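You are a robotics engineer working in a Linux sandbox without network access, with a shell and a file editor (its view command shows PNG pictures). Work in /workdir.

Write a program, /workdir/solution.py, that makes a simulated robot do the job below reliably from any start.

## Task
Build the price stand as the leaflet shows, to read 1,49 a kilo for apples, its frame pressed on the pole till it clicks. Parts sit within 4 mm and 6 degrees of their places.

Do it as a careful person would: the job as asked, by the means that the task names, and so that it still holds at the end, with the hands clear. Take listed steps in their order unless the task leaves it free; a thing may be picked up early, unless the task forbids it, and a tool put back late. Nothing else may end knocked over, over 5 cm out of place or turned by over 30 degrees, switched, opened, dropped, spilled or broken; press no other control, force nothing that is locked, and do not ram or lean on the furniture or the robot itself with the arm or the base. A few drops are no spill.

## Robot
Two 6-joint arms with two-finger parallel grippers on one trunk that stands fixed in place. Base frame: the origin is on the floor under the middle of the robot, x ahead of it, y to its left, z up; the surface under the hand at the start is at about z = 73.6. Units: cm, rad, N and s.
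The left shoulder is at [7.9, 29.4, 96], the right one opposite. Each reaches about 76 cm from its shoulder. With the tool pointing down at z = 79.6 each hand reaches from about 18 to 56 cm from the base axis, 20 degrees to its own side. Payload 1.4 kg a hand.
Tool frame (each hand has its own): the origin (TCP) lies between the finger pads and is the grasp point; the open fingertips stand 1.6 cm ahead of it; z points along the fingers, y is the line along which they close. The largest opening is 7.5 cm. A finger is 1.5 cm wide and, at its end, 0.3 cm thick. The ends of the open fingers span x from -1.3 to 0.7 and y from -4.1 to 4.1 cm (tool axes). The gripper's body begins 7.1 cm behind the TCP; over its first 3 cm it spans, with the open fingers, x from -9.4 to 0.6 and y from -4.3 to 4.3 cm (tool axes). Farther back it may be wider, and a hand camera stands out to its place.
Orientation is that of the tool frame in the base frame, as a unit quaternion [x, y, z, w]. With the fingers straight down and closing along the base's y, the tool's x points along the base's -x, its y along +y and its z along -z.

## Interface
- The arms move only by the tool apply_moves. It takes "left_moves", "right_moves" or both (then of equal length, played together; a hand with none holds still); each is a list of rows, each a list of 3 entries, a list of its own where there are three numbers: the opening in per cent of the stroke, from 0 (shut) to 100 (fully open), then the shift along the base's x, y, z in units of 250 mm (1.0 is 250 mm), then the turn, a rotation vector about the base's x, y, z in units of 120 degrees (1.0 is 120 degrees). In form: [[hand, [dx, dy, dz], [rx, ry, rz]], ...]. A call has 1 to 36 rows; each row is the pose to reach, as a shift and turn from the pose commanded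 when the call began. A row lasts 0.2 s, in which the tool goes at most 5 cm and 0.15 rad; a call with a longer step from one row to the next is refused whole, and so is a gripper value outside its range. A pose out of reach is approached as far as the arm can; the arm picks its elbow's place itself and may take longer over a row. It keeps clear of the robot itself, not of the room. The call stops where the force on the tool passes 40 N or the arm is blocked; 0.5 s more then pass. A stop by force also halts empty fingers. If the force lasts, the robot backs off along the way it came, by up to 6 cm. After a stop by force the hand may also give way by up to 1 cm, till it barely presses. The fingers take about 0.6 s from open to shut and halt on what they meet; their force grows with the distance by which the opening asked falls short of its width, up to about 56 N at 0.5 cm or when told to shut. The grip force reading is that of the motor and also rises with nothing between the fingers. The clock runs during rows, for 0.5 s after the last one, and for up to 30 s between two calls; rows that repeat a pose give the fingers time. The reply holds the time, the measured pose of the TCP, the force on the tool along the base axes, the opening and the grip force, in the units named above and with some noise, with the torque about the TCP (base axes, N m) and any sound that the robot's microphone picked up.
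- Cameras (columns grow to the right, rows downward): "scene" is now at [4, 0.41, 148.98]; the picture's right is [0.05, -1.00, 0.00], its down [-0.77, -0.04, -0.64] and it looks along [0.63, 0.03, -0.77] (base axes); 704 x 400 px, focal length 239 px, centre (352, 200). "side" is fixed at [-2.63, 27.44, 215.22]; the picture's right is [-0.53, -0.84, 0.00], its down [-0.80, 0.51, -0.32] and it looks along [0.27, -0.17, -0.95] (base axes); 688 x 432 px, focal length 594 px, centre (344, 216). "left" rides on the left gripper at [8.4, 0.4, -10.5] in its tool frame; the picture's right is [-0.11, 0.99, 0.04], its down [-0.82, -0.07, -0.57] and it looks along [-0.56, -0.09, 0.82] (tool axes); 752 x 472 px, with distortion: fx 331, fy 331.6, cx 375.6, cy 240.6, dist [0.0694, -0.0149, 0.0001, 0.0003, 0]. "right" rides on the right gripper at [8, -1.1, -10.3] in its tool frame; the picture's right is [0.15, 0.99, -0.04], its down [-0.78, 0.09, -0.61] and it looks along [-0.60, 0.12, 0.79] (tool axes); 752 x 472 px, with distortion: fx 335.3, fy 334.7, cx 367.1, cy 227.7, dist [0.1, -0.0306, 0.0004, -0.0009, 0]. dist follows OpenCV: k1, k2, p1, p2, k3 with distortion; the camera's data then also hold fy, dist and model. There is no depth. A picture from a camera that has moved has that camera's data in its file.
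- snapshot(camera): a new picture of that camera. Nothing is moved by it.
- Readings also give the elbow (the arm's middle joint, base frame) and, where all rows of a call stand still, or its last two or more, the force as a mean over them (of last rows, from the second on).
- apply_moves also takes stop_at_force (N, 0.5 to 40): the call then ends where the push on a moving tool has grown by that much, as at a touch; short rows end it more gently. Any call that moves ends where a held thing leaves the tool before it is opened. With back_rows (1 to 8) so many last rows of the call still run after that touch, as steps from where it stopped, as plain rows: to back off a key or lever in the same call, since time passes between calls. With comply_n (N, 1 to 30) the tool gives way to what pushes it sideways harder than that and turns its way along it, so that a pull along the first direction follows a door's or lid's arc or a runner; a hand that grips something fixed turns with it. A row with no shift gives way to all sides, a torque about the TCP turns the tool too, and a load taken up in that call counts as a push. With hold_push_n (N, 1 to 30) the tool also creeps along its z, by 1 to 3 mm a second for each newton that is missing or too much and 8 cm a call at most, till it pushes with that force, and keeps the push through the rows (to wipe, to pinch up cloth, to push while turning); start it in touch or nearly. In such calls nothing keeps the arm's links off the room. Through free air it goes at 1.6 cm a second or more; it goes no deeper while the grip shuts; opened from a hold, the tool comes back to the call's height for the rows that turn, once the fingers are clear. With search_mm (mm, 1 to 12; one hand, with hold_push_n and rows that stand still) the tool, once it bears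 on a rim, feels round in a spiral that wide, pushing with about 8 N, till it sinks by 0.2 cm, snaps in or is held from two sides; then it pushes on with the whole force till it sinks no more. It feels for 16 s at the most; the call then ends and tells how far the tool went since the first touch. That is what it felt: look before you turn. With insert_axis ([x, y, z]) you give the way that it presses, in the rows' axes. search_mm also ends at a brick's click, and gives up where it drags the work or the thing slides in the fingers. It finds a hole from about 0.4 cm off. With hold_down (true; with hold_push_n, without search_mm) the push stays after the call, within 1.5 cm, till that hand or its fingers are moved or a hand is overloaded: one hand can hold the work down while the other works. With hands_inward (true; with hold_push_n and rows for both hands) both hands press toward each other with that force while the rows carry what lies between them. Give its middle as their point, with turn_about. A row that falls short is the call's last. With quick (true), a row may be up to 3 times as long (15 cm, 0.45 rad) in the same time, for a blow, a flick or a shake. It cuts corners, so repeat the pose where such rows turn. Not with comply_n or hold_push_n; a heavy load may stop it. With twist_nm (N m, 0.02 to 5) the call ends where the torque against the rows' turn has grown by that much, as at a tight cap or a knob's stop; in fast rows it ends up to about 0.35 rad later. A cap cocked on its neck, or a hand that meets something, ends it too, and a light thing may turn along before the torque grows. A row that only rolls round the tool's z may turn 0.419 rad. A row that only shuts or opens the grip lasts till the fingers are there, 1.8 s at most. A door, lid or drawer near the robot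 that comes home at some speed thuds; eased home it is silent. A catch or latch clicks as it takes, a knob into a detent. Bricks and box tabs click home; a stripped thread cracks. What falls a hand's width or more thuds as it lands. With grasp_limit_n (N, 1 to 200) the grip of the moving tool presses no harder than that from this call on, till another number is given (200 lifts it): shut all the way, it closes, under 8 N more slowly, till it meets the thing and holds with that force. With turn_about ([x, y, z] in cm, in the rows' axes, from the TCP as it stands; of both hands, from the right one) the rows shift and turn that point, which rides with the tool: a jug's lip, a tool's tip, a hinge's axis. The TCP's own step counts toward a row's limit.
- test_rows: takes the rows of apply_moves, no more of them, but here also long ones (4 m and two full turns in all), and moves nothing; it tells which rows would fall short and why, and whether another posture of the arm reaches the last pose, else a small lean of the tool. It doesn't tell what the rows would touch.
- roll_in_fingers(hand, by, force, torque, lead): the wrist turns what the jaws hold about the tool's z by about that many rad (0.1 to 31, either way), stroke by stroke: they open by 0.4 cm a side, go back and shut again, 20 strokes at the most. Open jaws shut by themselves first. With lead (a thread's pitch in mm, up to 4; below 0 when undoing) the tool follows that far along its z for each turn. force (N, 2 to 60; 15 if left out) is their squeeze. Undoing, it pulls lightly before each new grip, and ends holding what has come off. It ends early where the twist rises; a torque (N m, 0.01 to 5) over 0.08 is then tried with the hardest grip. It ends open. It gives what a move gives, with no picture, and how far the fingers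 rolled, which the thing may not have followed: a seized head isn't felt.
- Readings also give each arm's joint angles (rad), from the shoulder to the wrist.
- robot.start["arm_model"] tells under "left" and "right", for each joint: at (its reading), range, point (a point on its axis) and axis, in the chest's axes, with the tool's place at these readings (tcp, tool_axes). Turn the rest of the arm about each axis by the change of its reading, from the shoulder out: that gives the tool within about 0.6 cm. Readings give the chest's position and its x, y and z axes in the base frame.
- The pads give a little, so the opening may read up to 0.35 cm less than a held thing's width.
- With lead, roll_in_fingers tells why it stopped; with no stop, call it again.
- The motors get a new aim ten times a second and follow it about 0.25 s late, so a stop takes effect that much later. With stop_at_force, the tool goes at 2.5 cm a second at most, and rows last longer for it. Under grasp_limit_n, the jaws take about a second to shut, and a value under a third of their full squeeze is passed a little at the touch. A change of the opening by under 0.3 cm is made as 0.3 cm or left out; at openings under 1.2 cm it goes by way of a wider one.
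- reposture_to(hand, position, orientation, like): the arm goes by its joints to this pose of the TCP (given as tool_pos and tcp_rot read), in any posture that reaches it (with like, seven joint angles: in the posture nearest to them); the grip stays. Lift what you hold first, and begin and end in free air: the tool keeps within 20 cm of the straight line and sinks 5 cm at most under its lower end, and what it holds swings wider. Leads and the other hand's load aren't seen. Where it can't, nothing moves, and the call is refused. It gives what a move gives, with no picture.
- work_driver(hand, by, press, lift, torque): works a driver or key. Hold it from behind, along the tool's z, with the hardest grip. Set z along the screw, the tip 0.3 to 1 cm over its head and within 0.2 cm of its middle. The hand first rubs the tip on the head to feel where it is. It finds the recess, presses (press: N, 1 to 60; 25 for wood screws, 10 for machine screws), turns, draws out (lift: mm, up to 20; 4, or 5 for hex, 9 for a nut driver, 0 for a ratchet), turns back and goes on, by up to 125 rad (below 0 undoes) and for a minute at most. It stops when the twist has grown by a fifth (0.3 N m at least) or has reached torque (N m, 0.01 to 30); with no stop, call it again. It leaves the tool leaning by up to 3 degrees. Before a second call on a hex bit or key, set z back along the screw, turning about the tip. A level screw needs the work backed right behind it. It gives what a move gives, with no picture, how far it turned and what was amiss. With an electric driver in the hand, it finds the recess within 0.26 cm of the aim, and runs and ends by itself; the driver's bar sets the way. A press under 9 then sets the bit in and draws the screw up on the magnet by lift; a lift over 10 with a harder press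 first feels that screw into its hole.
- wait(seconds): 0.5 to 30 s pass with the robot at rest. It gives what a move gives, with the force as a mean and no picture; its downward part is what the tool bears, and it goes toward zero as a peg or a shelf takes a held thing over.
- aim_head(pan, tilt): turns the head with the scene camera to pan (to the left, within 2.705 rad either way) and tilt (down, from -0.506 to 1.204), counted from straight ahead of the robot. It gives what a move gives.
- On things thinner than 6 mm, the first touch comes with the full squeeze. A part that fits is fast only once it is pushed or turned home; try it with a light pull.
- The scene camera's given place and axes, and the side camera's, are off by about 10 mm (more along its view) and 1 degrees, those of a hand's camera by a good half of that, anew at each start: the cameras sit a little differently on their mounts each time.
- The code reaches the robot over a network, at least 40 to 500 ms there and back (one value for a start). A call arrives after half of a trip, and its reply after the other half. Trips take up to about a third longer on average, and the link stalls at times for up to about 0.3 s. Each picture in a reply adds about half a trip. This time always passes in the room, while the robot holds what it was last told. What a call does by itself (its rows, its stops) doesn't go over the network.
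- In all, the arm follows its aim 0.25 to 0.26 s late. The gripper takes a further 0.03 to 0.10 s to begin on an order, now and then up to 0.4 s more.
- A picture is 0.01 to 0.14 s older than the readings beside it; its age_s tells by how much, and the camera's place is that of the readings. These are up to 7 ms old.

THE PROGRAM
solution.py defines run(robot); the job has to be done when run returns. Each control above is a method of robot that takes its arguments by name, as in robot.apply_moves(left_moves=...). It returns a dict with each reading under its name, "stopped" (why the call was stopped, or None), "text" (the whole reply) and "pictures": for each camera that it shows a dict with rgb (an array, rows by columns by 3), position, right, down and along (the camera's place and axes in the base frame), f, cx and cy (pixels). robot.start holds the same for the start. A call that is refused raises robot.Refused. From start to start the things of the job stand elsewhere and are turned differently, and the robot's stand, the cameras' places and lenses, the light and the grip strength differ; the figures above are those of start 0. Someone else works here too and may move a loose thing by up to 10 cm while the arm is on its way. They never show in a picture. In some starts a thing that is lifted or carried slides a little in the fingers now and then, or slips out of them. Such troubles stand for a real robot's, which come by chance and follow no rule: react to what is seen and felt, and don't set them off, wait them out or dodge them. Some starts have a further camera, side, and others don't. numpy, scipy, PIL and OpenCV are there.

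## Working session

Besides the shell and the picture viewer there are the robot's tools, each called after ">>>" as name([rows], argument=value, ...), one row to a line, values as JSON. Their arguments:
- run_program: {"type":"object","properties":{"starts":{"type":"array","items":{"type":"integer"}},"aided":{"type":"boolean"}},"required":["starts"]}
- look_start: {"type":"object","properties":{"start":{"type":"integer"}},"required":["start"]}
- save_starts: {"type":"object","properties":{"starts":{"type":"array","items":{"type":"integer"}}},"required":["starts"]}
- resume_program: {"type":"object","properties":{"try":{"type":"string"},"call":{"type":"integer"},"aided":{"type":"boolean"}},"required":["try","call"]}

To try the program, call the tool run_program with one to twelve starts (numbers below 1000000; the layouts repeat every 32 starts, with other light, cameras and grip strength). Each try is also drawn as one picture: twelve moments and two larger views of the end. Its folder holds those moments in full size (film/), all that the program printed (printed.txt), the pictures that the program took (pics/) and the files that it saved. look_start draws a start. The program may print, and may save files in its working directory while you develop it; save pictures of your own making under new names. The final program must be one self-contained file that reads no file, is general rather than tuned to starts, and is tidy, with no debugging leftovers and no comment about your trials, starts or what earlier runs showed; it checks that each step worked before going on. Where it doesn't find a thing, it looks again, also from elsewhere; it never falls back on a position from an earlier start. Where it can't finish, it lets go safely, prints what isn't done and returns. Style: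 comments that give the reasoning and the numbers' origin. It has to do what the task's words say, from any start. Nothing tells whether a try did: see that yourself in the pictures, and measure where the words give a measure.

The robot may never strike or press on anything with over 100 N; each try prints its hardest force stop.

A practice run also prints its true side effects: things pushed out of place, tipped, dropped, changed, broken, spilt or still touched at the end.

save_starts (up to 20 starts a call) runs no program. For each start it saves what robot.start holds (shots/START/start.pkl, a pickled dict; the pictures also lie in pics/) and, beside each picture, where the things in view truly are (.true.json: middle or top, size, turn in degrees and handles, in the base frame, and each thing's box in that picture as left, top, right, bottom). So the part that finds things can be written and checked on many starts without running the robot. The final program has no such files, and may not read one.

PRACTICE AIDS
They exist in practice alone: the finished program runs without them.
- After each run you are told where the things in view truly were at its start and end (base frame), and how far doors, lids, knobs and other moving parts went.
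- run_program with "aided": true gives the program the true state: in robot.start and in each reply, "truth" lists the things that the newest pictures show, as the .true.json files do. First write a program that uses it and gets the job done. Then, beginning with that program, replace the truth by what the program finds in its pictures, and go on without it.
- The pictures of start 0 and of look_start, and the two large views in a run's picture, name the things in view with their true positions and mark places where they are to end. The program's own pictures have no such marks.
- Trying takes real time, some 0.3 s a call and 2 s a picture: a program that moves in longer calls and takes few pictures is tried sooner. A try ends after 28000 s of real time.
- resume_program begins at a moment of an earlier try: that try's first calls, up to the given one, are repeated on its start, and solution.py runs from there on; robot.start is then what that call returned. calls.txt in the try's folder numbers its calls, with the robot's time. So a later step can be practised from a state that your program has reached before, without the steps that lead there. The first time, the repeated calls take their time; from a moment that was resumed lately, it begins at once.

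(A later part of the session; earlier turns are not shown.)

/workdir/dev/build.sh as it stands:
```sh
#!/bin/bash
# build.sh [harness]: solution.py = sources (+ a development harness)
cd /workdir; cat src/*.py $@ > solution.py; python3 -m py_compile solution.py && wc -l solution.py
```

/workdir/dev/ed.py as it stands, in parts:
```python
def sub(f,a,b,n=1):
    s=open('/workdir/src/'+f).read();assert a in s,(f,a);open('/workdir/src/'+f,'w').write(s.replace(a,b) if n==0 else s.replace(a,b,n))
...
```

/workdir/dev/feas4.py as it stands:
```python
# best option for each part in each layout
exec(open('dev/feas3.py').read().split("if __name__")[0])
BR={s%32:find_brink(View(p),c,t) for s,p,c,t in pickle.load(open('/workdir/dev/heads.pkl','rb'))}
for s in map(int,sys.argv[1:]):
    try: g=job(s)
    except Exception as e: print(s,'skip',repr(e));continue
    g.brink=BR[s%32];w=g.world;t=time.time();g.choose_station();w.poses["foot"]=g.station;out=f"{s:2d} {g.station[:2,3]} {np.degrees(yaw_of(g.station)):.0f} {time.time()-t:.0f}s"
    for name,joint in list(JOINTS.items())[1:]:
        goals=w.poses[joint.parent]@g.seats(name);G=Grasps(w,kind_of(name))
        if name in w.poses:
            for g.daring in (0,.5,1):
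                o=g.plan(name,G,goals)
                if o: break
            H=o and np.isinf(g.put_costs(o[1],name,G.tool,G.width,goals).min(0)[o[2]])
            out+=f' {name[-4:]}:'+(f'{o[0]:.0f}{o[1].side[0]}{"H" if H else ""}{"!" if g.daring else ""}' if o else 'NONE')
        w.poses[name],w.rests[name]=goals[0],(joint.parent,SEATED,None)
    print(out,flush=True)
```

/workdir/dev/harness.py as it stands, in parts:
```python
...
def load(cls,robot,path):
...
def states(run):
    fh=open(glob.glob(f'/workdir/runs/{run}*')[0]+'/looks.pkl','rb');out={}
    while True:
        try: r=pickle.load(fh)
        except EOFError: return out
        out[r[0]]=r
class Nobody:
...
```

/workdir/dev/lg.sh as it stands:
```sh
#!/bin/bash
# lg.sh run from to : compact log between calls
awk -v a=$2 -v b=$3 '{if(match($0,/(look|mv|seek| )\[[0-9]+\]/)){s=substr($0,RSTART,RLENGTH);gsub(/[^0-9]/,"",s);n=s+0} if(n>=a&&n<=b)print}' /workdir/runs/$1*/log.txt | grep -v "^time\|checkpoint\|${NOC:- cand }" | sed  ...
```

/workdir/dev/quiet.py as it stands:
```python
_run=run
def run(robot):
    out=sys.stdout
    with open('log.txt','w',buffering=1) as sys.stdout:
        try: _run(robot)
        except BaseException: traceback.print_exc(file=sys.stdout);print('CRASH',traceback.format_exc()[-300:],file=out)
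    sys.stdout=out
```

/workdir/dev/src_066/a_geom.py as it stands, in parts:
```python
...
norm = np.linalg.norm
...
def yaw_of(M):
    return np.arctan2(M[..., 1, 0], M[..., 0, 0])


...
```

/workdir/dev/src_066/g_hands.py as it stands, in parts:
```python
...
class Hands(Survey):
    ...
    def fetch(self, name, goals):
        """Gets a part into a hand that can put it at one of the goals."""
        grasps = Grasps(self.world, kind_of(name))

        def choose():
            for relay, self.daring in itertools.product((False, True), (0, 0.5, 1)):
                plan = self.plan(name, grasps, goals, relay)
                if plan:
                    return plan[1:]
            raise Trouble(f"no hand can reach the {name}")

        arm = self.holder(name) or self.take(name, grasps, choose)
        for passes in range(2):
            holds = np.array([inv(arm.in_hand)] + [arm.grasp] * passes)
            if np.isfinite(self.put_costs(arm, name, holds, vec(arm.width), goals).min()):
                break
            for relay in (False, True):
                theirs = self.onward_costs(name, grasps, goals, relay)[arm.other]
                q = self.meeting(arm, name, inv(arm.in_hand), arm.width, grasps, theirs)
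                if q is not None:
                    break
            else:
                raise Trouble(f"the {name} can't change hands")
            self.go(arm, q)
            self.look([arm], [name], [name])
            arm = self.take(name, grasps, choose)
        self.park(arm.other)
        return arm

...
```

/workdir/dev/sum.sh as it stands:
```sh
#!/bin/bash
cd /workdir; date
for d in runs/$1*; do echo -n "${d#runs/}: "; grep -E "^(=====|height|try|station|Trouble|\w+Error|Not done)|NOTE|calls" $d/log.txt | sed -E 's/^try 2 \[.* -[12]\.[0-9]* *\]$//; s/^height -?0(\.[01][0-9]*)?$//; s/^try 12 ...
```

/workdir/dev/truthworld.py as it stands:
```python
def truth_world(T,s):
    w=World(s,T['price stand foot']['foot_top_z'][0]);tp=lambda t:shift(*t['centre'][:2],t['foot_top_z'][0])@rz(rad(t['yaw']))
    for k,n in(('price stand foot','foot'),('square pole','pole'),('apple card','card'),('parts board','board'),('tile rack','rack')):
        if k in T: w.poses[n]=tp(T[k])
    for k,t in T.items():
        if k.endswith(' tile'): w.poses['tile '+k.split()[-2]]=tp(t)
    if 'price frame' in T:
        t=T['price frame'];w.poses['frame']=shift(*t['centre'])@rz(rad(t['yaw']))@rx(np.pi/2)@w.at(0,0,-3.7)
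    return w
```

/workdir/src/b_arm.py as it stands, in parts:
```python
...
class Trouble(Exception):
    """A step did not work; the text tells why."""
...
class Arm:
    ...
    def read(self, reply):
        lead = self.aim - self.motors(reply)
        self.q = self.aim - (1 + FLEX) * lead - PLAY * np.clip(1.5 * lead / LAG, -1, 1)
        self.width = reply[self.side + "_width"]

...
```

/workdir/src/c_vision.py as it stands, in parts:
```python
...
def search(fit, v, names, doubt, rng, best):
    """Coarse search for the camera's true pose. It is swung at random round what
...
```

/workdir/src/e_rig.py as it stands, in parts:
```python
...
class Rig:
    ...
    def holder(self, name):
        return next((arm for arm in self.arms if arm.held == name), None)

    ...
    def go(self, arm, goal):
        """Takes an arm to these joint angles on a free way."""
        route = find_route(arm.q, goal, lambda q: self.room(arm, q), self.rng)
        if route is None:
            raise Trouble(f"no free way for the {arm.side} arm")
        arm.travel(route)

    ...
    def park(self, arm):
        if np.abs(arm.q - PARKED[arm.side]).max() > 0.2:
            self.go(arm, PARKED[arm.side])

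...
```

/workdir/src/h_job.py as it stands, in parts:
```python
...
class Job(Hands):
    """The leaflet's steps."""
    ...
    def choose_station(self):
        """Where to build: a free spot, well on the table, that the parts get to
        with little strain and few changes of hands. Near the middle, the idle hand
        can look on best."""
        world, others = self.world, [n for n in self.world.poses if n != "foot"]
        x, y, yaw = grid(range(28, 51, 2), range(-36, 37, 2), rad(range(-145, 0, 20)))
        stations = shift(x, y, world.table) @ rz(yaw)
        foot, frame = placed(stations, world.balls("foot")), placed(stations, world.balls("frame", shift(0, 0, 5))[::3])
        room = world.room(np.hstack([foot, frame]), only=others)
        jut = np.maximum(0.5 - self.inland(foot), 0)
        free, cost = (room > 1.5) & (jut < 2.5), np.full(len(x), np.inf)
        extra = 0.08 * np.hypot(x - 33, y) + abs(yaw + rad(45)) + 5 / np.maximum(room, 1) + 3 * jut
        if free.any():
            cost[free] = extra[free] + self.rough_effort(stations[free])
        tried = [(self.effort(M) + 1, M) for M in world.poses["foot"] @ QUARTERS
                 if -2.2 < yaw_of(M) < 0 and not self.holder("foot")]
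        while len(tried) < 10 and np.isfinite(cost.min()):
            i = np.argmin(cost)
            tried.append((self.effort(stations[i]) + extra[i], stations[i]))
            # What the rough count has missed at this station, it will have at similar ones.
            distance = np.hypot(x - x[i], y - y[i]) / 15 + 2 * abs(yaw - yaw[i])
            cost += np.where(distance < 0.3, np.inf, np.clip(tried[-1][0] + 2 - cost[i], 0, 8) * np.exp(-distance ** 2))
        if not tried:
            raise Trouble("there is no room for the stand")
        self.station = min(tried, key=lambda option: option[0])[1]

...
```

```bash
cd /workdir && python3 - <<'E'
exec(open('/workdir/dev/ed.py').read())
sub('g_hands.py','''                raise Trouble(f"the {name} can't change hands")
            self.go(arm, q)''','''                raise Trouble(f"the {name} can't change hands")
            self.park(arm.other)
            self.go(arm, q)''')
E
(timeout 500 python3 dev/feas4.py 17 7 0 > /tmp/f1.txt 2>&1 &  timeout 500 python3 dev/feas4.py 30 6 23 > /tmp/f2.txt 2>&1; wait); cut -c1-250 /tmp/f1.txt /tmp/f2.txt; dev/tr.sh 066_start513;dev/tr.sh 066_start516; dev/tr.sh 066_start519;dev/tr.sh 066_start535
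```

```text
17 [36. 10.] -5 42s pole:4l rame:8lH  one:2r four:3r nine:2l kilo:2l card:12lH
 7 [28.  4.] -25 36s pole:4l rame:8rH  one:2r four:3r nine:2r kilo:3r card:7l
 0 [28.  8.] -45 37s pole:2l rame:8lH  one:2r four:2r nine:2r kilo:2r card:2l
30 [38.  6.] -5 37s pole:4l rame:8lH  one:2r four:3r nine:3r kilo:7r card:11l
 6 [34. 36.] -25 33s pole:2l rame:8rH  one:5l four:8l nine:2l kilo:3l card:8l
23 [32.  0.] -45 38s pole:3l rame:8lH  one:2r four:3r nine:3l kilo:6l card:2l
066_start513
   88 frame: the frame can't be seen where expected
066_start516
   32 pole: the pole can't be seen where expected
066_start519
   276 card: no hand can reach the card
066_start535
   253 tile kilo: the tile kilo didn't come up as it should
```

```bash
cd /workdir && cat > dev/stat2.py <<'E'
# stat2.py RUN: the stations that are tried, with each part's cost
exec(open('/workdir/dev/replay.py').read())
_e=Job.effort;_p=Job.plan;cur=[]
def plan(s,name,G,goals,*a,**k):
    o=_p(s,name,G,goals,*a,**k);cur.append('%.0f%s'%(o[0],o[1].side[0]) if o else 'X');return o
def effort(s,M):
    cur.clear();r=_e(s,M);print('  ',M[:2,3].round(),'%.0f'%np.degrees(yaw_of(M)),'%.1f'%r,*cur);return r
Job.plan=plan;Job.effort=effort
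for run in sys.argv[1:]:
    g=load(Job,Nobody(),f'/workdir/runs/{run}/state_before_foot.pkl');g.daring=0
    print(run,'scale %.2f'%g.world.scale,'brink',g.brink);g.choose_station();print('  ->',g.station[:2,3],'%.0f'%np.degrees(yaw_of(g.station)))
E
(python3 dev/stat2.py 066_start529 066_start519 > /tmp/f1.txt 2>&1 & python3 dev/stat2.py 066_start542 066_start518 > /tmp/f2.txt 2>&1; wait); cat /tmp/f1.txt /tmp/f2.txt
```

```text
066_start529 scale 1.01 brink [19.5  -0.04]
   [45.  5.] -15 59.9 2l X 3r 3r 2l 7r 13l
   [45.  5.] -105 106.6 2l 10l X X 2l 3r X
   [30.  4.] -5 52.3 2l 8l 2r 2r 2r 6r X
   [ 30. -36.] -25 75.5 X 8l 2r 2r 2r 2r X
   [32.  2.] -65 51.3 2l 8l 5r 3r 2r 2r X
   [44.  4.] -25 54.8 2l 8l 3r 3r 2l 7r X
   [ 28. -30.] -5 53.1 5l 8l 5r 2r 2r 2r X
   [ 30. -30.] -65 50.3 5l 8l 2r 2r 2r 2r X
   [28. 14.] -5 55.3 2l 11l 6r 2r 2l 2l X
   [ 50. -36.] -5 59.7 X 8l 2r 2r 2r 3r 13l
  -> [32.  2.] -65
066_start519 scale 0.93 brink [19.75  0.02]
   [56. -3.] -110 111.0 5l X X X 8r 4r 5r
   [56. -3.] -20 69.6 5l X 3r 7r 8r 11r 7l
   [ 28. -22.] -25 29.1 5l 9l 2r 3r 2r 3r 7l
   [28. -6.] -5 51.7 4l 9l 2r 3r 2r 3r X
   [ 32. -36.] -5 53.4 6r 9l 2r 3r 2r 3r X
   [28. -6.] -85 28.4 4l 8r 2r 3r 2r 3r 6r
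   [ 34. -24.] -45 28.8 5l 8l 2r 3r 2r 3r 6l
   [ 28. -18.] -125 52.4 4l 9l 2r 3r 2r 3r X
   [28.  4.] -65 28.8 4l 8r 2r 3r 2r 3r 6r
   [30. 12.] -145 79.8 4l 8r X X 2r 3r 2l
  -> [ 34. -24.] -45
066_start542 scale 1.04 brink [25.25  0.12]
   [49.  6.] -102 128.5 3l X X X 3l 3r X
   [49.  6.] -12 62.9 3l X 3r 4r 3l 7r 14l
   [36.  4.] -5 38.3 3l 8l 2r 2r 3l 7r 14l
   [ 30. -28.] -5 50.1 4l 7l 2r 2r 2r 2r X
   [ 32. -32.] -45 34.4 4l 7l 2r 2r 2r 2r 14l
   [34.  2.] -85 72.8 3l X 3r 2r 2r 2r X
   [ 32. -26.] -65 49.3 4l 8l 2r 2r 2r 2r X
   [34.  2.] -25 51.5 3l 8l 2r 2r 4r 3l X
   [ 32. -32.] -145 73.0 4l X 3r 2r 2r 2r X
   [50.  4.] -5 85.1 3l X 3r 3r 3l X 14l
  -> [ 32. -32.] -45
066_start518 scale 1.05 brink [25.  0.]
   [58.  9.] -32 107.3 2l X 5l 7r 3l X X
   [58.  9.] -122 71.0 2l X 7l 8l 7l 7l 10l
   [34. 34.] -5 41.4 2l 8r 5l 10l 2l 4l 10l
   [36. 30.] -65 38.1 2l 8r 5l 8l 2l 3l 10l
   [36. 32.] -125 42.4 2l 8r 7l 8l 4l 7l 7l
   [ 36. -36.] -125 77.9 X 8l 2r 4r 2r 2r X
   [36. 36.] -45 38.5 2l 8r 5l 8l 2l 4l 10l
   [ 34. -36.] -85 77.7 X 8l 2r 2r 2r 4r X
   [ 48. -36.] -145 56.7 X 8l 2r 2r 2r 2r 10l
   [ 36. -36.] -25 85.5 X 8l 3r 2r 6r 6r X
  -> [36. 30.] -65
```

```bash
cd /workdir && python3 - <<'E'
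exec(open('/workdir/dev/ed.py').read())
sub('h_job.py','extra = 0.08 * np.hypot(x - 33, y)','extra = 0.12 * np.hypot(x - 33, y)')
E
dev/lg.sh 066_start523 17 100 170 | grep -v "settle\|seek\|^=====" | cut -c1-150 | grep -E "grip|NOTE|trace|travel" | head -50; echo; for d in runs/0{44,46,49,51,66}_*; do awk '/^=====/{c=$2$3} /NOTE.*left the tool/{printf "%s:%s ", substr(FILENAME,15,3),c}' $d/log.txt; done
```

```text
 mv[21] l grip 0.0 miss [-0.0 0.0 0.0] F [-0.5, 0.5, -3.0] w2.51
 [23] apply_moves: NOTE ['stopped in row 9 (left hand): the held thing left the tool; the commanded pose is now the measured one']
 mv[27] l travel 62.8 miss [0.0 -0.0 -0.1] F [2.3, 1.6, 1.7]
 mv[30] l travel 59.7 miss [0.1 0.0 -0.] F [-3.1, 2.1, -0.3]
 mv[32] l trace 2.3 miss [-0.1 0.0 -0.2] F [-2.9, 2.1, -0.3]
 mv[34] l trace 3.4 miss [-0.0 0.0 -0.1] F [-4.1, 3.3, 0.9]
 mv[38] l grip 0.0 miss [0.0 0.0 -0.0] F [-1.6, -1.1, 0.2] w2.51
 mv[40] l trace 4.0 miss [-0.2 0.4 -0.3] F [0.7, -0.7, -12.3]
 [42] apply_moves: NOTE ['stopped in row 23 (left hand): the held thing left the tool; the commanded pose is now the measured one']
 mv[46] l travel 60.4 miss [-0.0 0.0 -0.1] F [1.1, 0.3, -1.4]
 mv[49] r travel 55.9 miss [-0.1 0.2 -0.0] F [-3.6, -3.5, -0.6]
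 mv[51] r trace 1.7 miss [-0.1 -0.2 -0.2] F [0.0, 1.1, 1.6]
 mv[54] r trace 3.4 miss [-0.0 -0.1 -0.1] F [0.1, -0.6, 1.6]
 mv[57] r grip 0.0 miss [0.0 0.0 0.0] F [-1.4, -1.3, 0.9] w2.51
 [59] apply_moves: NOTE ['stopped in row 10 (right hand): the held thing left the tool; the commanded pose is now the measured one']
 mv[63] r travel 55.4 miss [-0.3 -0.3 -0.1] F [2.7, -2.8, 0.6]
 mv[66] r travel 55.8 miss [-0.1 -0.0 -0.0] F [-3.3, -4.1, -0.2]
 mv[68] r travel 55.4 miss [-0.0 -0.2 -0.1] F [2.0, -1.4, 1.4]
 mv[71] r travel 56.1 miss [-0.1 0.0 -0.0] F [-2.2, -2.3, 0.3]
 mv[73] r trace 2.5 miss [0.0 0.2 -0.0] F [-3.4, -1.0, 0.8]
 mv[75] r trace 3.5 miss [-0.1 0.0 -0.0] F [-4.0, -1.5, 1.3]
 mv[77] r grip 0.0 miss [0.1 -0.0 -0.0] F [-2.9, -2.1, 0.2] w2.51
 mv[79] r trace 4.0 miss [-0.5 -0.3 -0.1] F [0.0, -0.1, -11.3]
 [81] apply_moves: NOTE ['stopped in row 12 (right hand): the held thing left the tool; the commanded pose is now the measured one']
 mv[85] r travel 57.6 miss [0.0 -0.0 -0.1] F [1.2, 0.0, -1.5]
 mv[88] r travel 55.8 miss [-0.1 0.1 0.1] F [-2.4, -3.6, -0.4]
 mv[90] r trace 2.4 miss [-0.1 0.0 0.] F [1.0, -0.3, 2.0]
 mv[92] r trace 3.4 miss [-0.2 0.0 -0.1] F [-0.2, 0.1, 0.9]
 mv[95] r grip 0.0 miss [0.0 0.0 0.0] F [-0.5, -0.1, -0.1] w2.51
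 mv[97] r trace 4.0 miss [-0.3 -0.3 0.0] F [0.2, -0.8, -11.6]
 mv[99] r travel 2.9 miss [-0.2 -0.3 -0.1] F [3.6, 3.6, -10.4]

401:foot 404:frame 414:foot 417:frame 425:foot 436:foot 436:frame 471:card 474:frame 474:frame 505:frame 505:frame 505:frame 523:foot 523:foot 523:foot 523:foot 
```

```bash
cd /workdir && cat > /tmp/s5.py <<'E'
exec(open('/workdir/dev/replay.py').read())
for d in sorted(sum((glob.glob(f'/workdir/runs/{r}_*') for r in ('044','046','049','051','066')),[])):
    run=d.split('/')[-1];S=states(run);ns=sorted(S)[:30];out=[]
    log=open(d+'/log.txt').read()
    for n in ns:
        g=load(Job,Nobody(),S[n][1]);a=g.holder('foot')
        if a:
            m=re.search(rf'look\[{n+1}\].*d_foot\[([^]]*)\]',log);v=np.array(m[1].split(),float)
            out.append('p%.0f dz%.1f r%.0f'%(np.degrees(np.arccos(-a.grasp[2,2])),v[2],norm(v[3:5])))
    print(run[-3:],'s%.2f'%g.world.scale,*out,end=' | ')
E
python3 /tmp/s5.py
```

```text
390 s1.05 p30 dz-0.0 r1 p30 dz-0.0 r0 | 391 s0.94 p40 dz0.1 r0 p40 dz0.0 r0 | 394 s1.05 p30 dz-0.0 r0 p30 dz-0.0 r0 | 396 s1.02 p20 dz-0.0 r0 p20 dz-0.4 r1 | 399 s0.98 p0 dz-0.1 r0 p0 dz-0.0 r0 | 400 s1.06 p20 dz0.0 r1 p20 dz-0.0 r0 | 401 s1.01 p20 dz-0.0 r0 p20 dz-0.0 r0 | 403 s0.92 p50 dz0.0 r0 p50 dz-0.0 r0 | 404 s1.06 p20 dz-0.1 r0 p20 dz-0.6 r1 | 409 s0.96 p0 dz-0.0 r0 p0 dz-0.0 r0 | 411 s0.95 p40 dz0.0 r0 p40 dz0.0 r0 | 414 s1.05 | 416 s0.96 p0 dz-0.0 r0 p0 dz-0.0 r0 | 417 s0.99 p20 dz0.1 r0 p20 dz-0.5 r0 | 418 s0.99 p10 dz0.0 r0 p10 dz-0.0 r0 | 419 s1.00 p30 dz-0.0 r0 p30 dz-0.0 r0 | 420 s0.95 p40 dz0.1 r0 p40 dz-0.0 r0 | 421 s0.97 | 424 s0.95 p30 dz0.0 r0 p30 dz0.0 r0 | 425 s1.00 p0 dz0.0 r0 p0 dz0.0 r0 | 426 s1.05 p30 dz0.0 r0 p30 dz0.0 r0 | 431 s0.99 p0 dz-0.1 r0 p0 dz-0.0 r0 | 433 s1.02 p30 dz0.0 r0 p30 dz-0.0 r0 | 436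 s1.06 p30 dz0.0 r0 | 459 s0.96 p40 dz0.0 r0 p40 dz0.0 r0 | 461 s1.03 p30 dz0.0 r0 p30 dz0.0 r0 | 462 s1.03 p10 dz0.0 r0 p10 dz-0.0 r0 | 466 s1.02 p0 dz-0.1 r1 p0 dz0.0 r0 | 469 s1.03 p0 dz-0.0 r0 p0 dz-0.0 r0 | 470 s1.09 p10 dz-0.0 r0 p10 dz-0.0 r0 | 471 s0.96 | 472 s0.99 p20 dz0.0 r1 p20 dz-0.0 r0 | 474 s0.95 | 476 s0.93 p0 dz0.0 r0 p0 dz0.0 r0 | 477 s1.02 p10 dz-0.0 r0 p10 dz-0.0 r0 | 479 s1.05 p40 dz-0.0 r0 p40 dz0.0 r0 | 486 s1.03 p30 dz0.0 r1 p30 dz0.0 r0 | 487 s0.94 p40 dz0.0 r0 p40 dz-0.0 r0 | 488 s0.93 p40 dz-0.0 r0 p40 dz0.0 r0 | 490 s1.05 p30 dz0.0 r0 p30 dz0.0 r0 | 494 s1.03 p10 dz-0.1 r0 p10 dz-0.0 r0 | 497 s1.01 | 499 s0.93 p50 dz0.1 r0 p50 dz0.0 r0 | 500 s1.06 p20 dz-0.0 r0 p20 dz0.0 r0 | 503 s0.98 | 505 s0.96 p0 dz-0.0 r0 p0 dz0.0 r0 | 510 s1.04 p30 dz0.0 r0 p30 dz-0.0 r0 | 511 s1.05 p30 dz0.0 r1 p30 dz0.0 r0 | 512 s0.95 p0 dz-0.1 r0 p0 dz0.0 r0 | 513 s0.99 p10 dz-0.0 r0 p10 dz-0.0 r0 | 516 s0.96 p30 dz0.1 r0 p30 dz0.0 r0 | 518 s1.05 p30 dz0.0 r0 p30 dz0.0 r0 | 519 s0.93 p40 dz-0.0 r0 p40 dz0.0 r0 | 523 s0.96 p30 dz0.0 r0 p20 dz-0.0 r0 p0 dz-0.1 r0 p0 dz0.0 r0 | 524 s1.01 p20 dz-0.0 r0 p20 dz0.0 r0 | 529 s1.01 p20 dz0.1 r0 p20 dz-0.0 r0 | 531 s0.93 p50 dz-0.0 r0 p50 dz-0.0 r0 | 535 s0.99 p0 dz0.0 r0 p0 dz0.0 r0 | 542 s1.04 p30 dz0.1 r0 p30 dz0.0 r0 | 543 s1.05 p30 dz-0.0 r0 p30 dz0.0 r0 | 
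```

```bash
cd /workdir && sed -i 's/s\/apply_moves: NOTE\/\/;/s\/apply_moves: NOTE.*left the tool.*\/SLIP\/; s\/Trouble.*left the tool.*\/\/; s\/hand out of reach, approached as far as the arm can: row [0-9]*\/\/; s\/apply_moves: NOTE\/\/;/' dev/sum.sh && dev/sum.sh 066_start523; dev/build.sh dev/harness.py dev/quiet.py
```

```text
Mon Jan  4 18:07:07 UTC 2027
066_start523: |su |fo  [23] SLIP |fo  [42] SLIP |fo  [59] SLIP |fo ! the foot can't be seen where expected |fo  [81] SLIP |fo |po |fr |on |fo |ni |ki |ca |ch time 1514 calls 376 
2471 solution.py
```

>>> run_program(starts=[546,547,549,552,553,554,557,558,559,560,561,562])

```text
start 546: the program ran to its end; ended at 830 s after 321 calls; force stops 0; side effects: none; picture: runs/067_start546/film.png
truly, at the start (base frame, cm): price stand foot middle [39.6, 0.3, 74.8], turned 159.0 degrees; square pole middle [46.9, 14.8, 78.5], turned 0.0 degrees; figure one tile middle [50.6, -28.0, 77.1], turned -54.0 degrees; figure four tile middle [57.1, -23.2, 77.1], turned -54.0 degrees; figure nine tile middle [42.1, -16.2, 77.1], turned -54.0 degrees; kilo tile middle [48.6, -11.5, 77.1], turned -54.0 degrees; apple card middle [49.5, 29.5, 80.5], turned -85.0 degrees; price frame middle [37.5, 33.6, 75.1], turned 15.0 degrees; parts board middle [45.9, 26.1, 74.9], turned -85.0 degrees; figure seven tile middle [46.3, -22.1, 77.1], turned -54.0 degrees; figure six tile middle [52.9, -17.4, 77.1], turned -54.0 degrees; tile rack middle [49.5, -19.8, 74.6], turned -54.0 degrees; leaflet middle [73.7, 16.5, 86.4], turned -103.0 degrees
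truly, at the end (base frame, cm): price stand foot middle [29.9, -0.8, 74.8], turned 175.0 degrees; square pole middle [29.9, -0.8, 78.3], turned -96.0 degrees; figure one tile middle [22.9, -0.7, 86.8], turned -6.0 degrees; figure four tile middle [27.5, -1.2, 86.8], turned -6.0 degrees; figure nine tile middle [32.1, -1.5, 86.8], turned -6.0 degrees; kilo tile middle [36.8, -2.0, 86.8], turned -6.0 degrees; apple card middle [30.0, -0.6, 90.1], turned -6.0 degrees; price frame middle [29.9, -0.8, 84.8], turned -6.0 degrees

start 547: the program ran to its end; ended at 738 s after 307 calls; force stops 0; side effects: none; picture: runs/067_start547/film.png
truly, at the start (base frame, cm): price stand foot middle [52.3, 3.5, 75.7], turned -58.0 degrees; square pole middle [52.4, 18.4, 79.4], turned -83.0 degrees; figure one tile middle [46.9, -29.2, 78.0], turned -69.0 degrees; figure four tile middle [54.4, -26.4, 78.0], turned -69.0 degrees; figure nine tile middle [41.9, -15.8, 78.0], turned -69.0 degrees; kilo tile middle [49.3, -13.1, 78.0], turned -69.0 degrees; apple card middle [55.0, 33.0, 81.3], turned -83.0 degrees; price frame middle [42.4, 37.0, 76.1], turned 51.0 degrees; parts board middle [51.0, 29.5, 75.8], turned -83.0 degrees; figure seven tile middle [44.4, -22.5, 78.0], turned -69.0 degrees; tile rack middle [48.0, -21.2, 75.5], turned -69.0 degrees; figure six tile middle [51.9, -19.7, 78.0], turned -69.0 degrees
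truly, at the end (base frame, cm): price stand foot middle [29.6, -6.5, 75.7], turned -46.0 degrees; square pole middle [29.6, -6.5, 79.2], turned -135.0 degrees; figure one tile middle [24.5, -2.1, 87.5], turned -45.0 degrees; figure four tile middle [27.6, -5.2, 87.5], turned -45.0 degrees; figure nine tile middle [30.8, -8.4, 87.5], turned -45.0 degrees; kilo tile middle [34.1, -11.7, 87.5], turned -45.0 degrees; apple card middle [29.8, -6.3, 90.9], turned -45.0 degrees; price frame middle [29.6, -6.5, 85.6], turned -45.0 degrees

start 549: the program ran to its end; ended at 803 s after 298 calls; force stops 0; side effects: none; picture: runs/067_start549/film.png
truly, at the start (base frame, cm): price stand foot middle [33.0, -2.8, 74.9], turned -1.0 degrees; square pole middle [54.5, 3.4, 78.6], turned -83.0 degrees; figure one tile middle [40.8, -24.6, 77.2], turned -111.0 degrees; figure four tile middle [48.2, -27.4, 77.2], turned -111.0 degrees; figure nine tile middle [45.9, -11.2, 77.2], turned -111.0 degrees; kilo tile middle [53.3, -14.0, 77.2], turned -111.0 degrees; apple card middle [57.3, 18.0, 80.6], turned -83.0 degrees; price frame middle [35.3, 24.3, 74.4], turned 96.0 degrees; figure seven tile middle [43.3, -17.9, 77.2], turned -111.0 degrees; figure six tile middle [50.8, -20.7, 77.2], turned -111.0 degrees; tile rack middle [47.2, -19.3, 74.7], turned -111.0 degrees; parts board middle [53.2, 14.6, 75.0], turned -83.0 degrees; leaflet middle [72.8, 1.2, 86.6], turned -94.0 degrees
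truly, at the end (base frame, cm): price stand foot middle [33.0, -2.8, 74.9], turned -1.0 degrees; square pole middle [33.0, -2.8, 78.4], turned 179.0 degrees; figure one tile middle [32.7, 4.1, 86.8], turned -92.0 degrees; figure four tile middle [32.6, -0.5, 86.8], turned -92.0 degrees; figure nine tile middle [32.4, -5.0, 86.8], turned -92.0 degrees; kilo tile middle [32.3, -9.6, 86.8], turned -92.0 degrees; apple card middle [33.4, -2.9, 90.1], turned -92.0 degrees; price frame middle [33.0, -2.8, 84.8], turned -92.0 degrees

start 552: the program ran to its end; ended at 798 s after 317 calls; force stops 0; side effects: none; picture: runs/067_start552/film.png
truly, at the start (base frame, cm): price stand foot middle [48.5, -1.5, 76.2], turned -6.0 degrees; square pole middle [45.2, 15.5, 79.6], turned -23.0 degrees; figure one tile middle [38.8, -25.9, 78.4], turned -126.0 degrees; figure four tile middle [44.6, -30.0, 78.4], turned -126.0 degrees; figure nine tile middle [46.6, -15.1, 78.4], turned -126.0 degrees; kilo tile middle [52.4, -19.2, 78.4], turned -126.0 degrees; apple card middle [53.1, 26.9, 81.4], turned -107.0 degrees; price frame middle [37.9, 24.5, 76.4], turned 157.0 degrees; figure seven tile middle [42.7, -20.5, 78.4], turned -126.0 degrees; tile rack middle [45.6, -22.5, 76.0], turned -126.0 degrees; figure six tile middle [48.5, -24.6, 78.4], turned -126.0 degrees; parts board middle [48.3, 25.5, 76.3], turned -107.0 degrees; leaflet middle [70.7, 6.9, 88.0], turned -90.0 degrees
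truly, at the end (base frame, cm): price stand foot middle [31.3, -0.5, 76.2], turned 95.0 degrees; square pole middle [31.3, -0.5, 79.5], turned -84.0 degrees; figure one tile middle [30.2, 5.8, 87.2], turned -84.0 degrees; figure four tile middle [30.6, 1.6, 87.2], turned -84.0 degrees; figure nine tile middle [31.0, -2.6, 87.2], turned -84.0 degrees; kilo tile middle [31.5, -6.9, 87.2], turned -85.0 degrees; apple card middle [31.7, -0.5, 90.3], turned -84.0 degrees; price frame middle [31.3, -0.5, 85.4], turned -84.0 degrees; figure six tile middle [48.5, -24.6, 78.4], turned -126.0 degrees

start 553: the program ran to its end; ended at 768 s after 325 calls; force stops 0; side effects: none; picture: runs/067_start553/film.png
truly, at the start (base frame, cm): price stand foot middle [34.2, -5.5, 75.6], turned 93.0 degrees; square pole middle [47.0, 8.9, 79.3], turned 15.0 degrees; figure one tile middle [37.5, -37.9, 77.9], turned -69.0 degrees; figure four tile middle [44.7, -35.2, 77.9], turned -69.0 degrees; figure nine tile middle [32.5, -24.5, 77.9], turned -69.0 degrees; kilo tile middle [39.7, -21.8, 77.9], turned -69.0 degrees; apple card middle [48.4, 23.7, 81.2], turned -78.0 degrees; price frame middle [35.2, 20.2, 75.8], turned -32.0 degrees; figure seven tile middle [35.0, -31.2, 77.9], turned -69.0 degrees; figure six tile middle [42.2, -28.5, 77.9], turned -69.0 degrees; tile rack middle [38.6, -29.8, 75.4], turned -69.0 degrees; parts board middle [44.7, 19.9, 75.7], turned -78.0 degrees; leaflet middle [68.4, -5.6, 87.3], turned -91.0 degrees
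truly, at the end (base frame, cm): price stand foot middle [30.3, -4.1, 75.6], turned 134.0 degrees; square pole middle [30.3, -4.1, 79.1], turned -46.0 degrees; figure one tile middle [25.2, 0.5, 87.5], turned -46.0 degrees; figure four tile middle [28.3, -2.7, 87.5], turned -46.0 degrees; figure nine tile middle [31.5, -6.0, 87.5], turned -46.0 degrees; kilo tile middle [34.6, -9.3, 87.5], turned -46.0 degrees; apple card middle [30.5, -3.9, 90.8], turned -46.0 degrees; price frame middle [30.3, -4.1, 85.5], turned -46.0 degrees; figure seven tile middle [35.0, -31.3, 77.9], turned -68.0 degrees; tile rack middle [38.6, -29.9, 75.4], turned -68.0 degrees; figure six tile middle [42.2, -28.4, 77.9], turned -68.0 degrees

start 554: the program ran to its end; ended at 814 s after 358 calls; force stops 0; side effects: none; picture: runs/067_start554/film.png
truly, at the start (base frame, cm): price stand foot middle [58.2, 8.3, 76.2], turned 134.0 degrees; square pole middle [47.2, 24.1, 80.1], turned -110.0 degrees; figure one tile middle [43.9, -26.1, 78.6], turned -79.0 degrees; figure four tile middle [51.8, -24.6, 78.6], turned -79.0 degrees; figure nine tile middle [41.1, -11.5, 78.6], turned -79.0 degrees; kilo tile middle [49.3, -9.9, 78.6], turned -79.0 degrees; apple card middle [55.3, 37.4, 82.1], turned -104.0 degrees; price frame middle [34.9, 24.9, 75.7], turned -108.0 degrees; figure seven tile middle [42.5, -18.8, 78.6], turned -79.0 degrees; tile rack middle [46.5, -18.0, 76.0], turned -79.0 degrees; figure six tile middle [50.7, -17.2, 78.6], turned -79.0 degrees; parts board middle [50.0, 35.5, 76.3], turned -104.0 degrees
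truly, at the end (base frame, cm): price stand foot middle [31.4, 3.0, 76.2], turned 85.0 degrees; square pole middle [31.4, 3.0, 79.9], turned 175.0 degrees; figure one tile middle [24.2, 3.0, 88.6], turned -4.0 degrees; figure four tile middle [29.0, 2.6, 88.6], turned -4.0 degrees; figure nine tile middle [33.7, 2.3, 88.6], turned -4.0 degrees; kilo tile middle [38.5, 1.9, 88.6], turned -4.0 degrees; apple card middle [31.4, 3.3, 92.1], turned -4.0 degrees; price frame middle [31.4, 3.0, 86.5], turned -4.0 degrees; parts board middle [50.0, 35.5, 76.3], turned -104.0 degrees

start 557: the program ran to its end; ended at 715 s after 307 calls; force stops 0; side effects: none; picture: runs/067_start557/film.png
truly, at the start (base frame, cm): price stand foot middle [52.5, -2.8, 75.9], turned 2.0 degrees; square pole middle [46.6, 19.5, 79.7], turned 174.0 degrees; figure one tile middle [43.1, -31.7, 78.3], turned -88.0 degrees; figure four tile middle [51.0, -31.3, 78.3], turned -88.0 degrees; figure nine tile middle [42.2, -16.9, 78.3], turned -88.0 degrees; kilo tile middle [50.7, -16.6, 78.3], turned -88.0 degrees; apple card middle [50.4, 34.4, 81.7], turned -87.0 degrees; price frame middle [35.5, 31.6, 76.1], turned -41.0 degrees; figure seven tile middle [42.5, -24.3, 78.3], turned -88.0 degrees; figure six tile middle [51.0, -24.0, 78.3], turned -88.0 degrees; tile rack middle [46.8, -24.1, 75.7], turned -88.0 degrees; parts board middle [46.0, 31.1, 76.0], turned -87.0 degrees; leaflet middle [77.0, -7.4, 87.6], turned -87.0 degrees
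truly, at the end (base frame, cm): price stand foot middle [31.7, 1.7, 75.9], turned 65.0 degrees; square pole middle [31.7, 1.7, 79.5], turned 155.0 degrees; figure one tile middle [25.1, 4.3, 88.1], turned -26.0 degrees; figure four tile middle [29.3, 2.3, 88.1], turned -26.0 degrees; figure nine tile middle [33.5, 0.2, 88.1], turned -26.0 degrees; kilo tile middle [37.8, -1.8, 88.1], turned -26.0 degrees; apple card middle [31.9, 2.1, 91.6], turned -26.0 degrees; price frame middle [31.7, 1.7, 86.1], turned -26.0 degrees; figure seven tile middle [42.6, -24.3, 78.3], turned -88.0 degrees; parts board middle [46.1, 31.1, 76.0], turned -87.0 degrees

start 558: the program ran to its end; ended at 794 s after 304 calls; force stops 0; side effects: none; picture: runs/067_start558/film.png
truly, at the start (base frame, cm): price stand foot middle [37.5, 8.7, 75.4], turned 4.0 degrees; square pole middle [42.3, 21.1, 79.2], turned 92.0 degrees; figure one tile middle [37.6, -22.8, 77.8], turned -72.0 degrees; figure four tile middle [45.2, -20.4, 77.8], turned -72.0 degrees; figure nine tile middle [32.9, -8.8, 77.8], turned -72.0 degrees; kilo tile middle [40.9, -6.2, 77.8], turned -72.0 degrees; apple card middle [44.4, 36.2, 81.2], turned -82.0 degrees; price frame middle [31.9, 31.1, 75.4], turned 103.0 degrees; figure seven tile middle [35.1, -15.8, 77.8], turned -72.0 degrees; figure six tile middle [43.2, -13.2, 77.8], turned -72.0 degrees; tile rack middle [39.1, -14.5, 75.2], turned -72.0 degrees; parts board middle [40.8, 32.6, 75.5], turned -82.0 degrees; leaflet middle [64.6, 17.9, 87.0], turned -91.0 degrees
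truly, at the end (base frame, cm): price stand foot middle [27.0, 6.0, 75.4], turned -84.0 degrees; square pole middle [27.0, 6.0, 79.0], turned 97.0 degrees; figure one tile middle [25.6, 13.0, 87.6], turned -83.0 degrees; figure four tile middle [26.2, 8.4, 87.6], turned -83.0 degrees; figure nine tile middle [26.8, 3.7, 87.6], turned -83.0 degrees; kilo tile middle [27.4, -1.0, 87.6], turned -83.0 degrees; apple card middle [27.4, 6.1, 91.1], turned -83.0 degrees; price frame middle [27.0, 6.0, 85.6], turned -83.0 degrees; parts board middle [40.8, 32.6, 75.5], turned -82.0 degrees

start 559: the program ran to its end; ended at 1107 s after 398 calls; force stops 0; side effects: none; picture: runs/067_start559/film.png
truly, at the start (base frame, cm): price stand foot middle [35.7, 9.7, 76.0], turned -6.0 degrees; square pole middle [45.5, 22.0, 79.6], turned 160.0 degrees; figure one tile middle [51.9, -15.6, 78.2], turned 68.0 degrees; figure four tile middle [46.6, -28.6, 78.2], turned -112.0 degrees; figure nine tile middle [44.9, -12.8, 78.2], turned -112.0 degrees; kilo tile middle [39.7, -25.8, 78.2], turned 68.0 degrees; apple card middle [55.8, 32.2, 81.4], turned -118.0 degrees; price frame middle [40.8, 34.8, 76.1], turned -19.0 degrees; parts board middle [50.6, 31.7, 76.1], turned -118.0 degrees; figure seven tile middle [42.3, -19.3, 78.2], turned -112.0 degrees; figure six tile middle [49.2, -22.1, 78.2], turned -112.0 degrees; tile rack middle [45.8, -20.7, 75.8], turned -112.0 degrees; leaflet middle [73.3, -0.3, 87.7], turned -93.0 degrees
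truly, at the end (base frame, cm): price stand foot middle [33.5, -2.0, 76.0], turned -115.0 degrees; square pole middle [33.4, -2.1, 79.4], turned 155.0 degrees; figure one tile middle [27.2, 0.3, 87.5], turned -25.0 degrees; figure four tile middle [31.2, -1.5, 87.5], turned -25.0 degrees; figure nine tile middle [35.2, -3.4, 87.5], turned -25.0 degrees; kilo tile middle [39.3, -5.3, 87.5], turned -25.0 degrees; apple card middle [33.6, -1.7, 90.8], turned -25.0 degrees; price frame middle [33.4, -2.1, 85.6], turned -25.0 degrees; parts board middle [50.6, 31.7, 76.1], turned -118.0 degrees

start 560: the program ran to its end; ended at 887 s after 344 calls; force stops 0; side effects: none; picture: runs/067_start560/film.png
truly, at the start (base frame, cm): price stand foot middle [44.6, 1.5, 75.5], turned -135.0 degrees; square pole middle [44.4, 16.5, 79.5], turned -99.0 degrees; figure one tile middle [37.8, -29.1, 78.0], turned -127.0 degrees; figure four tile middle [44.5, -34.2, 78.0], turned -127.0 degrees; figure nine tile middle [47.0, -16.5, 78.0], turned -127.0 degrees; kilo tile middle [54.1, -21.9, 78.0], turned -127.0 degrees; apple card middle [50.3, 31.6, 81.7], turned -94.0 degrees; price frame middle [57.7, 24.5, 75.0], turned 87.0 degrees; figure seven tile middle [42.3, -22.8, 78.0], turned -127.0 degrees; parts board middle [45.2, 28.7, 75.6], turned -94.0 degrees; tile rack middle [45.9, -25.4, 75.3], turned -127.0 degrees; figure six tile middle [49.4, -28.1, 78.0], turned -127.0 degrees; leaflet middle [72.7, 0.6, 87.1], turned -92.0 degrees
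truly, at the end (base frame, cm): price stand foot middle [27.6, -3.3, 75.5], turned -85.0 degrees; square pole middle [27.6, -3.3, 79.3], turned -174.0 degrees; figure one tile middle [26.3, 4.1, 88.4], turned -84.0 degrees; figure four tile middle [26.8, -0.8, 88.4], turned -84.0 degrees; figure nine tile middle [27.2, -5.7, 88.4], turned -84.0 degrees; kilo tile middle [27.7, -10.7, 88.4], turned -85.0 degrees; apple card middle [27.9, -3.3, 92.1], turned -85.0 degrees; price frame middle [27.6, -3.3, 86.3], turned -85.0 degrees; parts board middle [45.2, 28.7, 75.6], turned -94.0 degrees; figure six tile middle [49.5, -28.2, 78.0], turned -127.0 degrees; figure seven tile middle [42.5, -22.9, 78.0], turned -127.0 degrees; tile rack middle [46.0, -25.5, 75.3], turned -127.0 degrees

start 561: the program ran to its end; ended at 967 s after 356 calls; force stops 0; side effects: none; picture: runs/067_start561/film.png
truly, at the start (base frame, cm): price stand foot middle [45.1, 5.5, 75.8], turned -105.0 degrees; square pole middle [57.1, 21.4, 79.5], turned 1.0 degrees; figure one tile middle [39.4, -24.4, 78.1], turned -64.0 degrees; figure four tile middle [46.6, -20.9, 78.1], turned -64.0 degrees; figure nine tile middle [33.1, -11.3, 78.1], turned -64.0 degrees; kilo tile middle [40.4, -7.8, 78.1], turned -64.0 degrees; apple card middle [63.0, 35.3, 81.5], turned -96.0 degrees; price frame middle [48.0, 32.5, 75.9], turned -120.0 degrees; figure seven tile middle [36.2, -17.8, 78.1], turned -64.0 degrees; figure six tile middle [43.5, -14.4, 78.1], turned -64.0 degrees; tile rack middle [40.0, -16.0, 75.6], turned -64.0 degrees; parts board middle [58.2, 32.7, 75.9], turned -96.0 degrees
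truly, at the end (base frame, cm): price stand foot middle [29.1, 8.5, 75.8], turned -136.0 degrees; square pole middle [29.1, 8.5, 79.3], turned -135.0 degrees; figure one tile middle [23.9, 13.1, 87.8], turned -45.0 degrees; figure four tile middle [27.1, 9.8, 87.8], turned -45.0 degrees; figure nine tile middle [30.4, 6.5, 87.8], turned -45.0 degrees; kilo tile middle [33.6, 3.3, 87.8], turned -45.0 degrees; apple card middle [29.4, 8.7, 91.2], turned -45.0 degrees; price frame middle [29.1, 8.5, 85.8], turned -45.0 degrees; figure seven tile middle [36.3, -17.8, 78.1], turned -64.0 degrees

start 562: the program ran to its end; ended at 1090 s after 407 calls; force stops 1, the hardest at 40 N; side effects: none; picture: runs/067_start562/film.png
truly, at the start (base frame, cm): price stand foot middle [29.0, 11.5, 75.3], turned 178.0 degrees; square pole middle [42.1, 28.2, 79.1], turned -163.0 degrees; figure one tile middle [40.6, -20.8, 77.7], turned -108.0 degrees; figure four tile middle [48.4, -23.4, 77.7], turned -108.0 degrees; figure nine tile middle [45.2, -6.6, 77.7], turned -108.0 degrees; kilo tile middle [53.4, -9.3, 77.7], turned -108.0 degrees; apple card middle [40.8, 43.7, 81.2], turned -68.0 degrees; price frame middle [29.5, 33.3, 75.4], turned -80.0 degrees; parts board middle [37.6, 39.1, 75.4], turned -68.0 degrees; figure seven tile middle [42.9, -13.7, 77.7], turned -108.0 degrees; leaflet middle [65.7, 16.6, 86.9], turned -79.0 degrees; figure six tile middle [51.0, -16.4, 77.7], turned -108.0 degrees; tile rack middle [47.0, -15.1, 75.1], turned -108.0 degrees
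truly, at the end (base frame, cm): price stand foot middle [26.8, 2.8, 75.3], turned 96.0 degrees; square pole middle [26.8, 2.8, 78.9], turned -173.0 degrees; figure one tile middle [25.4, 9.9, 87.6], turned -83.0 degrees; figure four tile middle [26.0, 5.2, 87.6], turned -83.0 degrees; figure nine tile middle [26.5, 0.5, 87.6], turned -83.0 degrees; kilo tile middle [27.1, -4.4, 87.6], turned -83.0 degrees; apple card middle [27.2, 2.8, 91.1], turned -83.0 degrees; price frame middle [26.8, 2.8, 85.6], turned -83.0 degrees; parts board middle [37.7, 34.3, 75.4], turned -75.0 degrees
```

```bash
cd /workdir && dev/sum.sh 067
```

```text
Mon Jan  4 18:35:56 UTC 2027
067_start546: |su |fo |po |fr try 17 |on |fo |ni |ki |ca |ch time 1211 calls 321 
067_start547: |su |fo  [31] ["left (row 6: the arm would meet the robot's body; short by 0.4 cm and 0.0 rad)"] |po |fr |on |fo |ni |ki |ca |ch time 1154 calls 307 
067_start549: |su |fo |po |fr try 17 |on |fo |ni |ki |ca |ch time 1218 calls 298 
067_start552: |su |fo |po |fr |on |fo |ni |ki |ca |ch height -0.26 time 1223 calls 317 
067_start553: |su |fo |po |fr try 2 [-0.33 0.22 0.02] try 17 |on |fo |ni |ki |ca height -0.22 |ch time 1199 calls 325 
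067_start554: |su |fo |po |fr try 2 [-0.13 0.11 -0.83] |on |fo |ni |ki |ca ! the card can't be seen where expected |ca |ch time 1227 calls 358 
067_start557: |su |fo |po |fr |on |fo |ni |ki |ca |ch time 1096 calls 307 
067_start558: |su |fo |po |fr |on |fo |ni |ki |ca height -0.25 |ch time 1218 calls 304 
067_start559: |su |fo |po |fr try 17 |on |fo |ni |ki |ca ! the card has turned in the fingers |ca |ch time 1638 calls 398 
067_start560: |su |fo ! the foot can't be seen where expected |fo |po try rock |fr  [93] SLIP |fr |on |fo |ni |ki |ca |ch time 1276 calls 344 
067_start561: |su |fo |po |fr try 17 |on |fo |ni |ki |ca height -0.26 |ch time 1389 calls 356 
067_start562: |su |fo |po try 2 [0.87 0.05 0.09] try 2 [ 0.17 0.03 -0.05]  [87] ['stopped in row 4 (left hand): the force on the tool passed its limit at 40 N (the readings are from after the stop); the c ! the left arm was stopped (stopped in row 4 (left hand): the force on the tool passed its limit at 40 N (the readings are from af |po try 2 [ 0.24 0.06 -0.03] try 2 [ 0.23 0.07 -0.24] try 2 [0.2 0.29 0.05] |fr try 17 |on |fo |ni |ki |ca height -0.21 |ch time 1523 calls 407 
```

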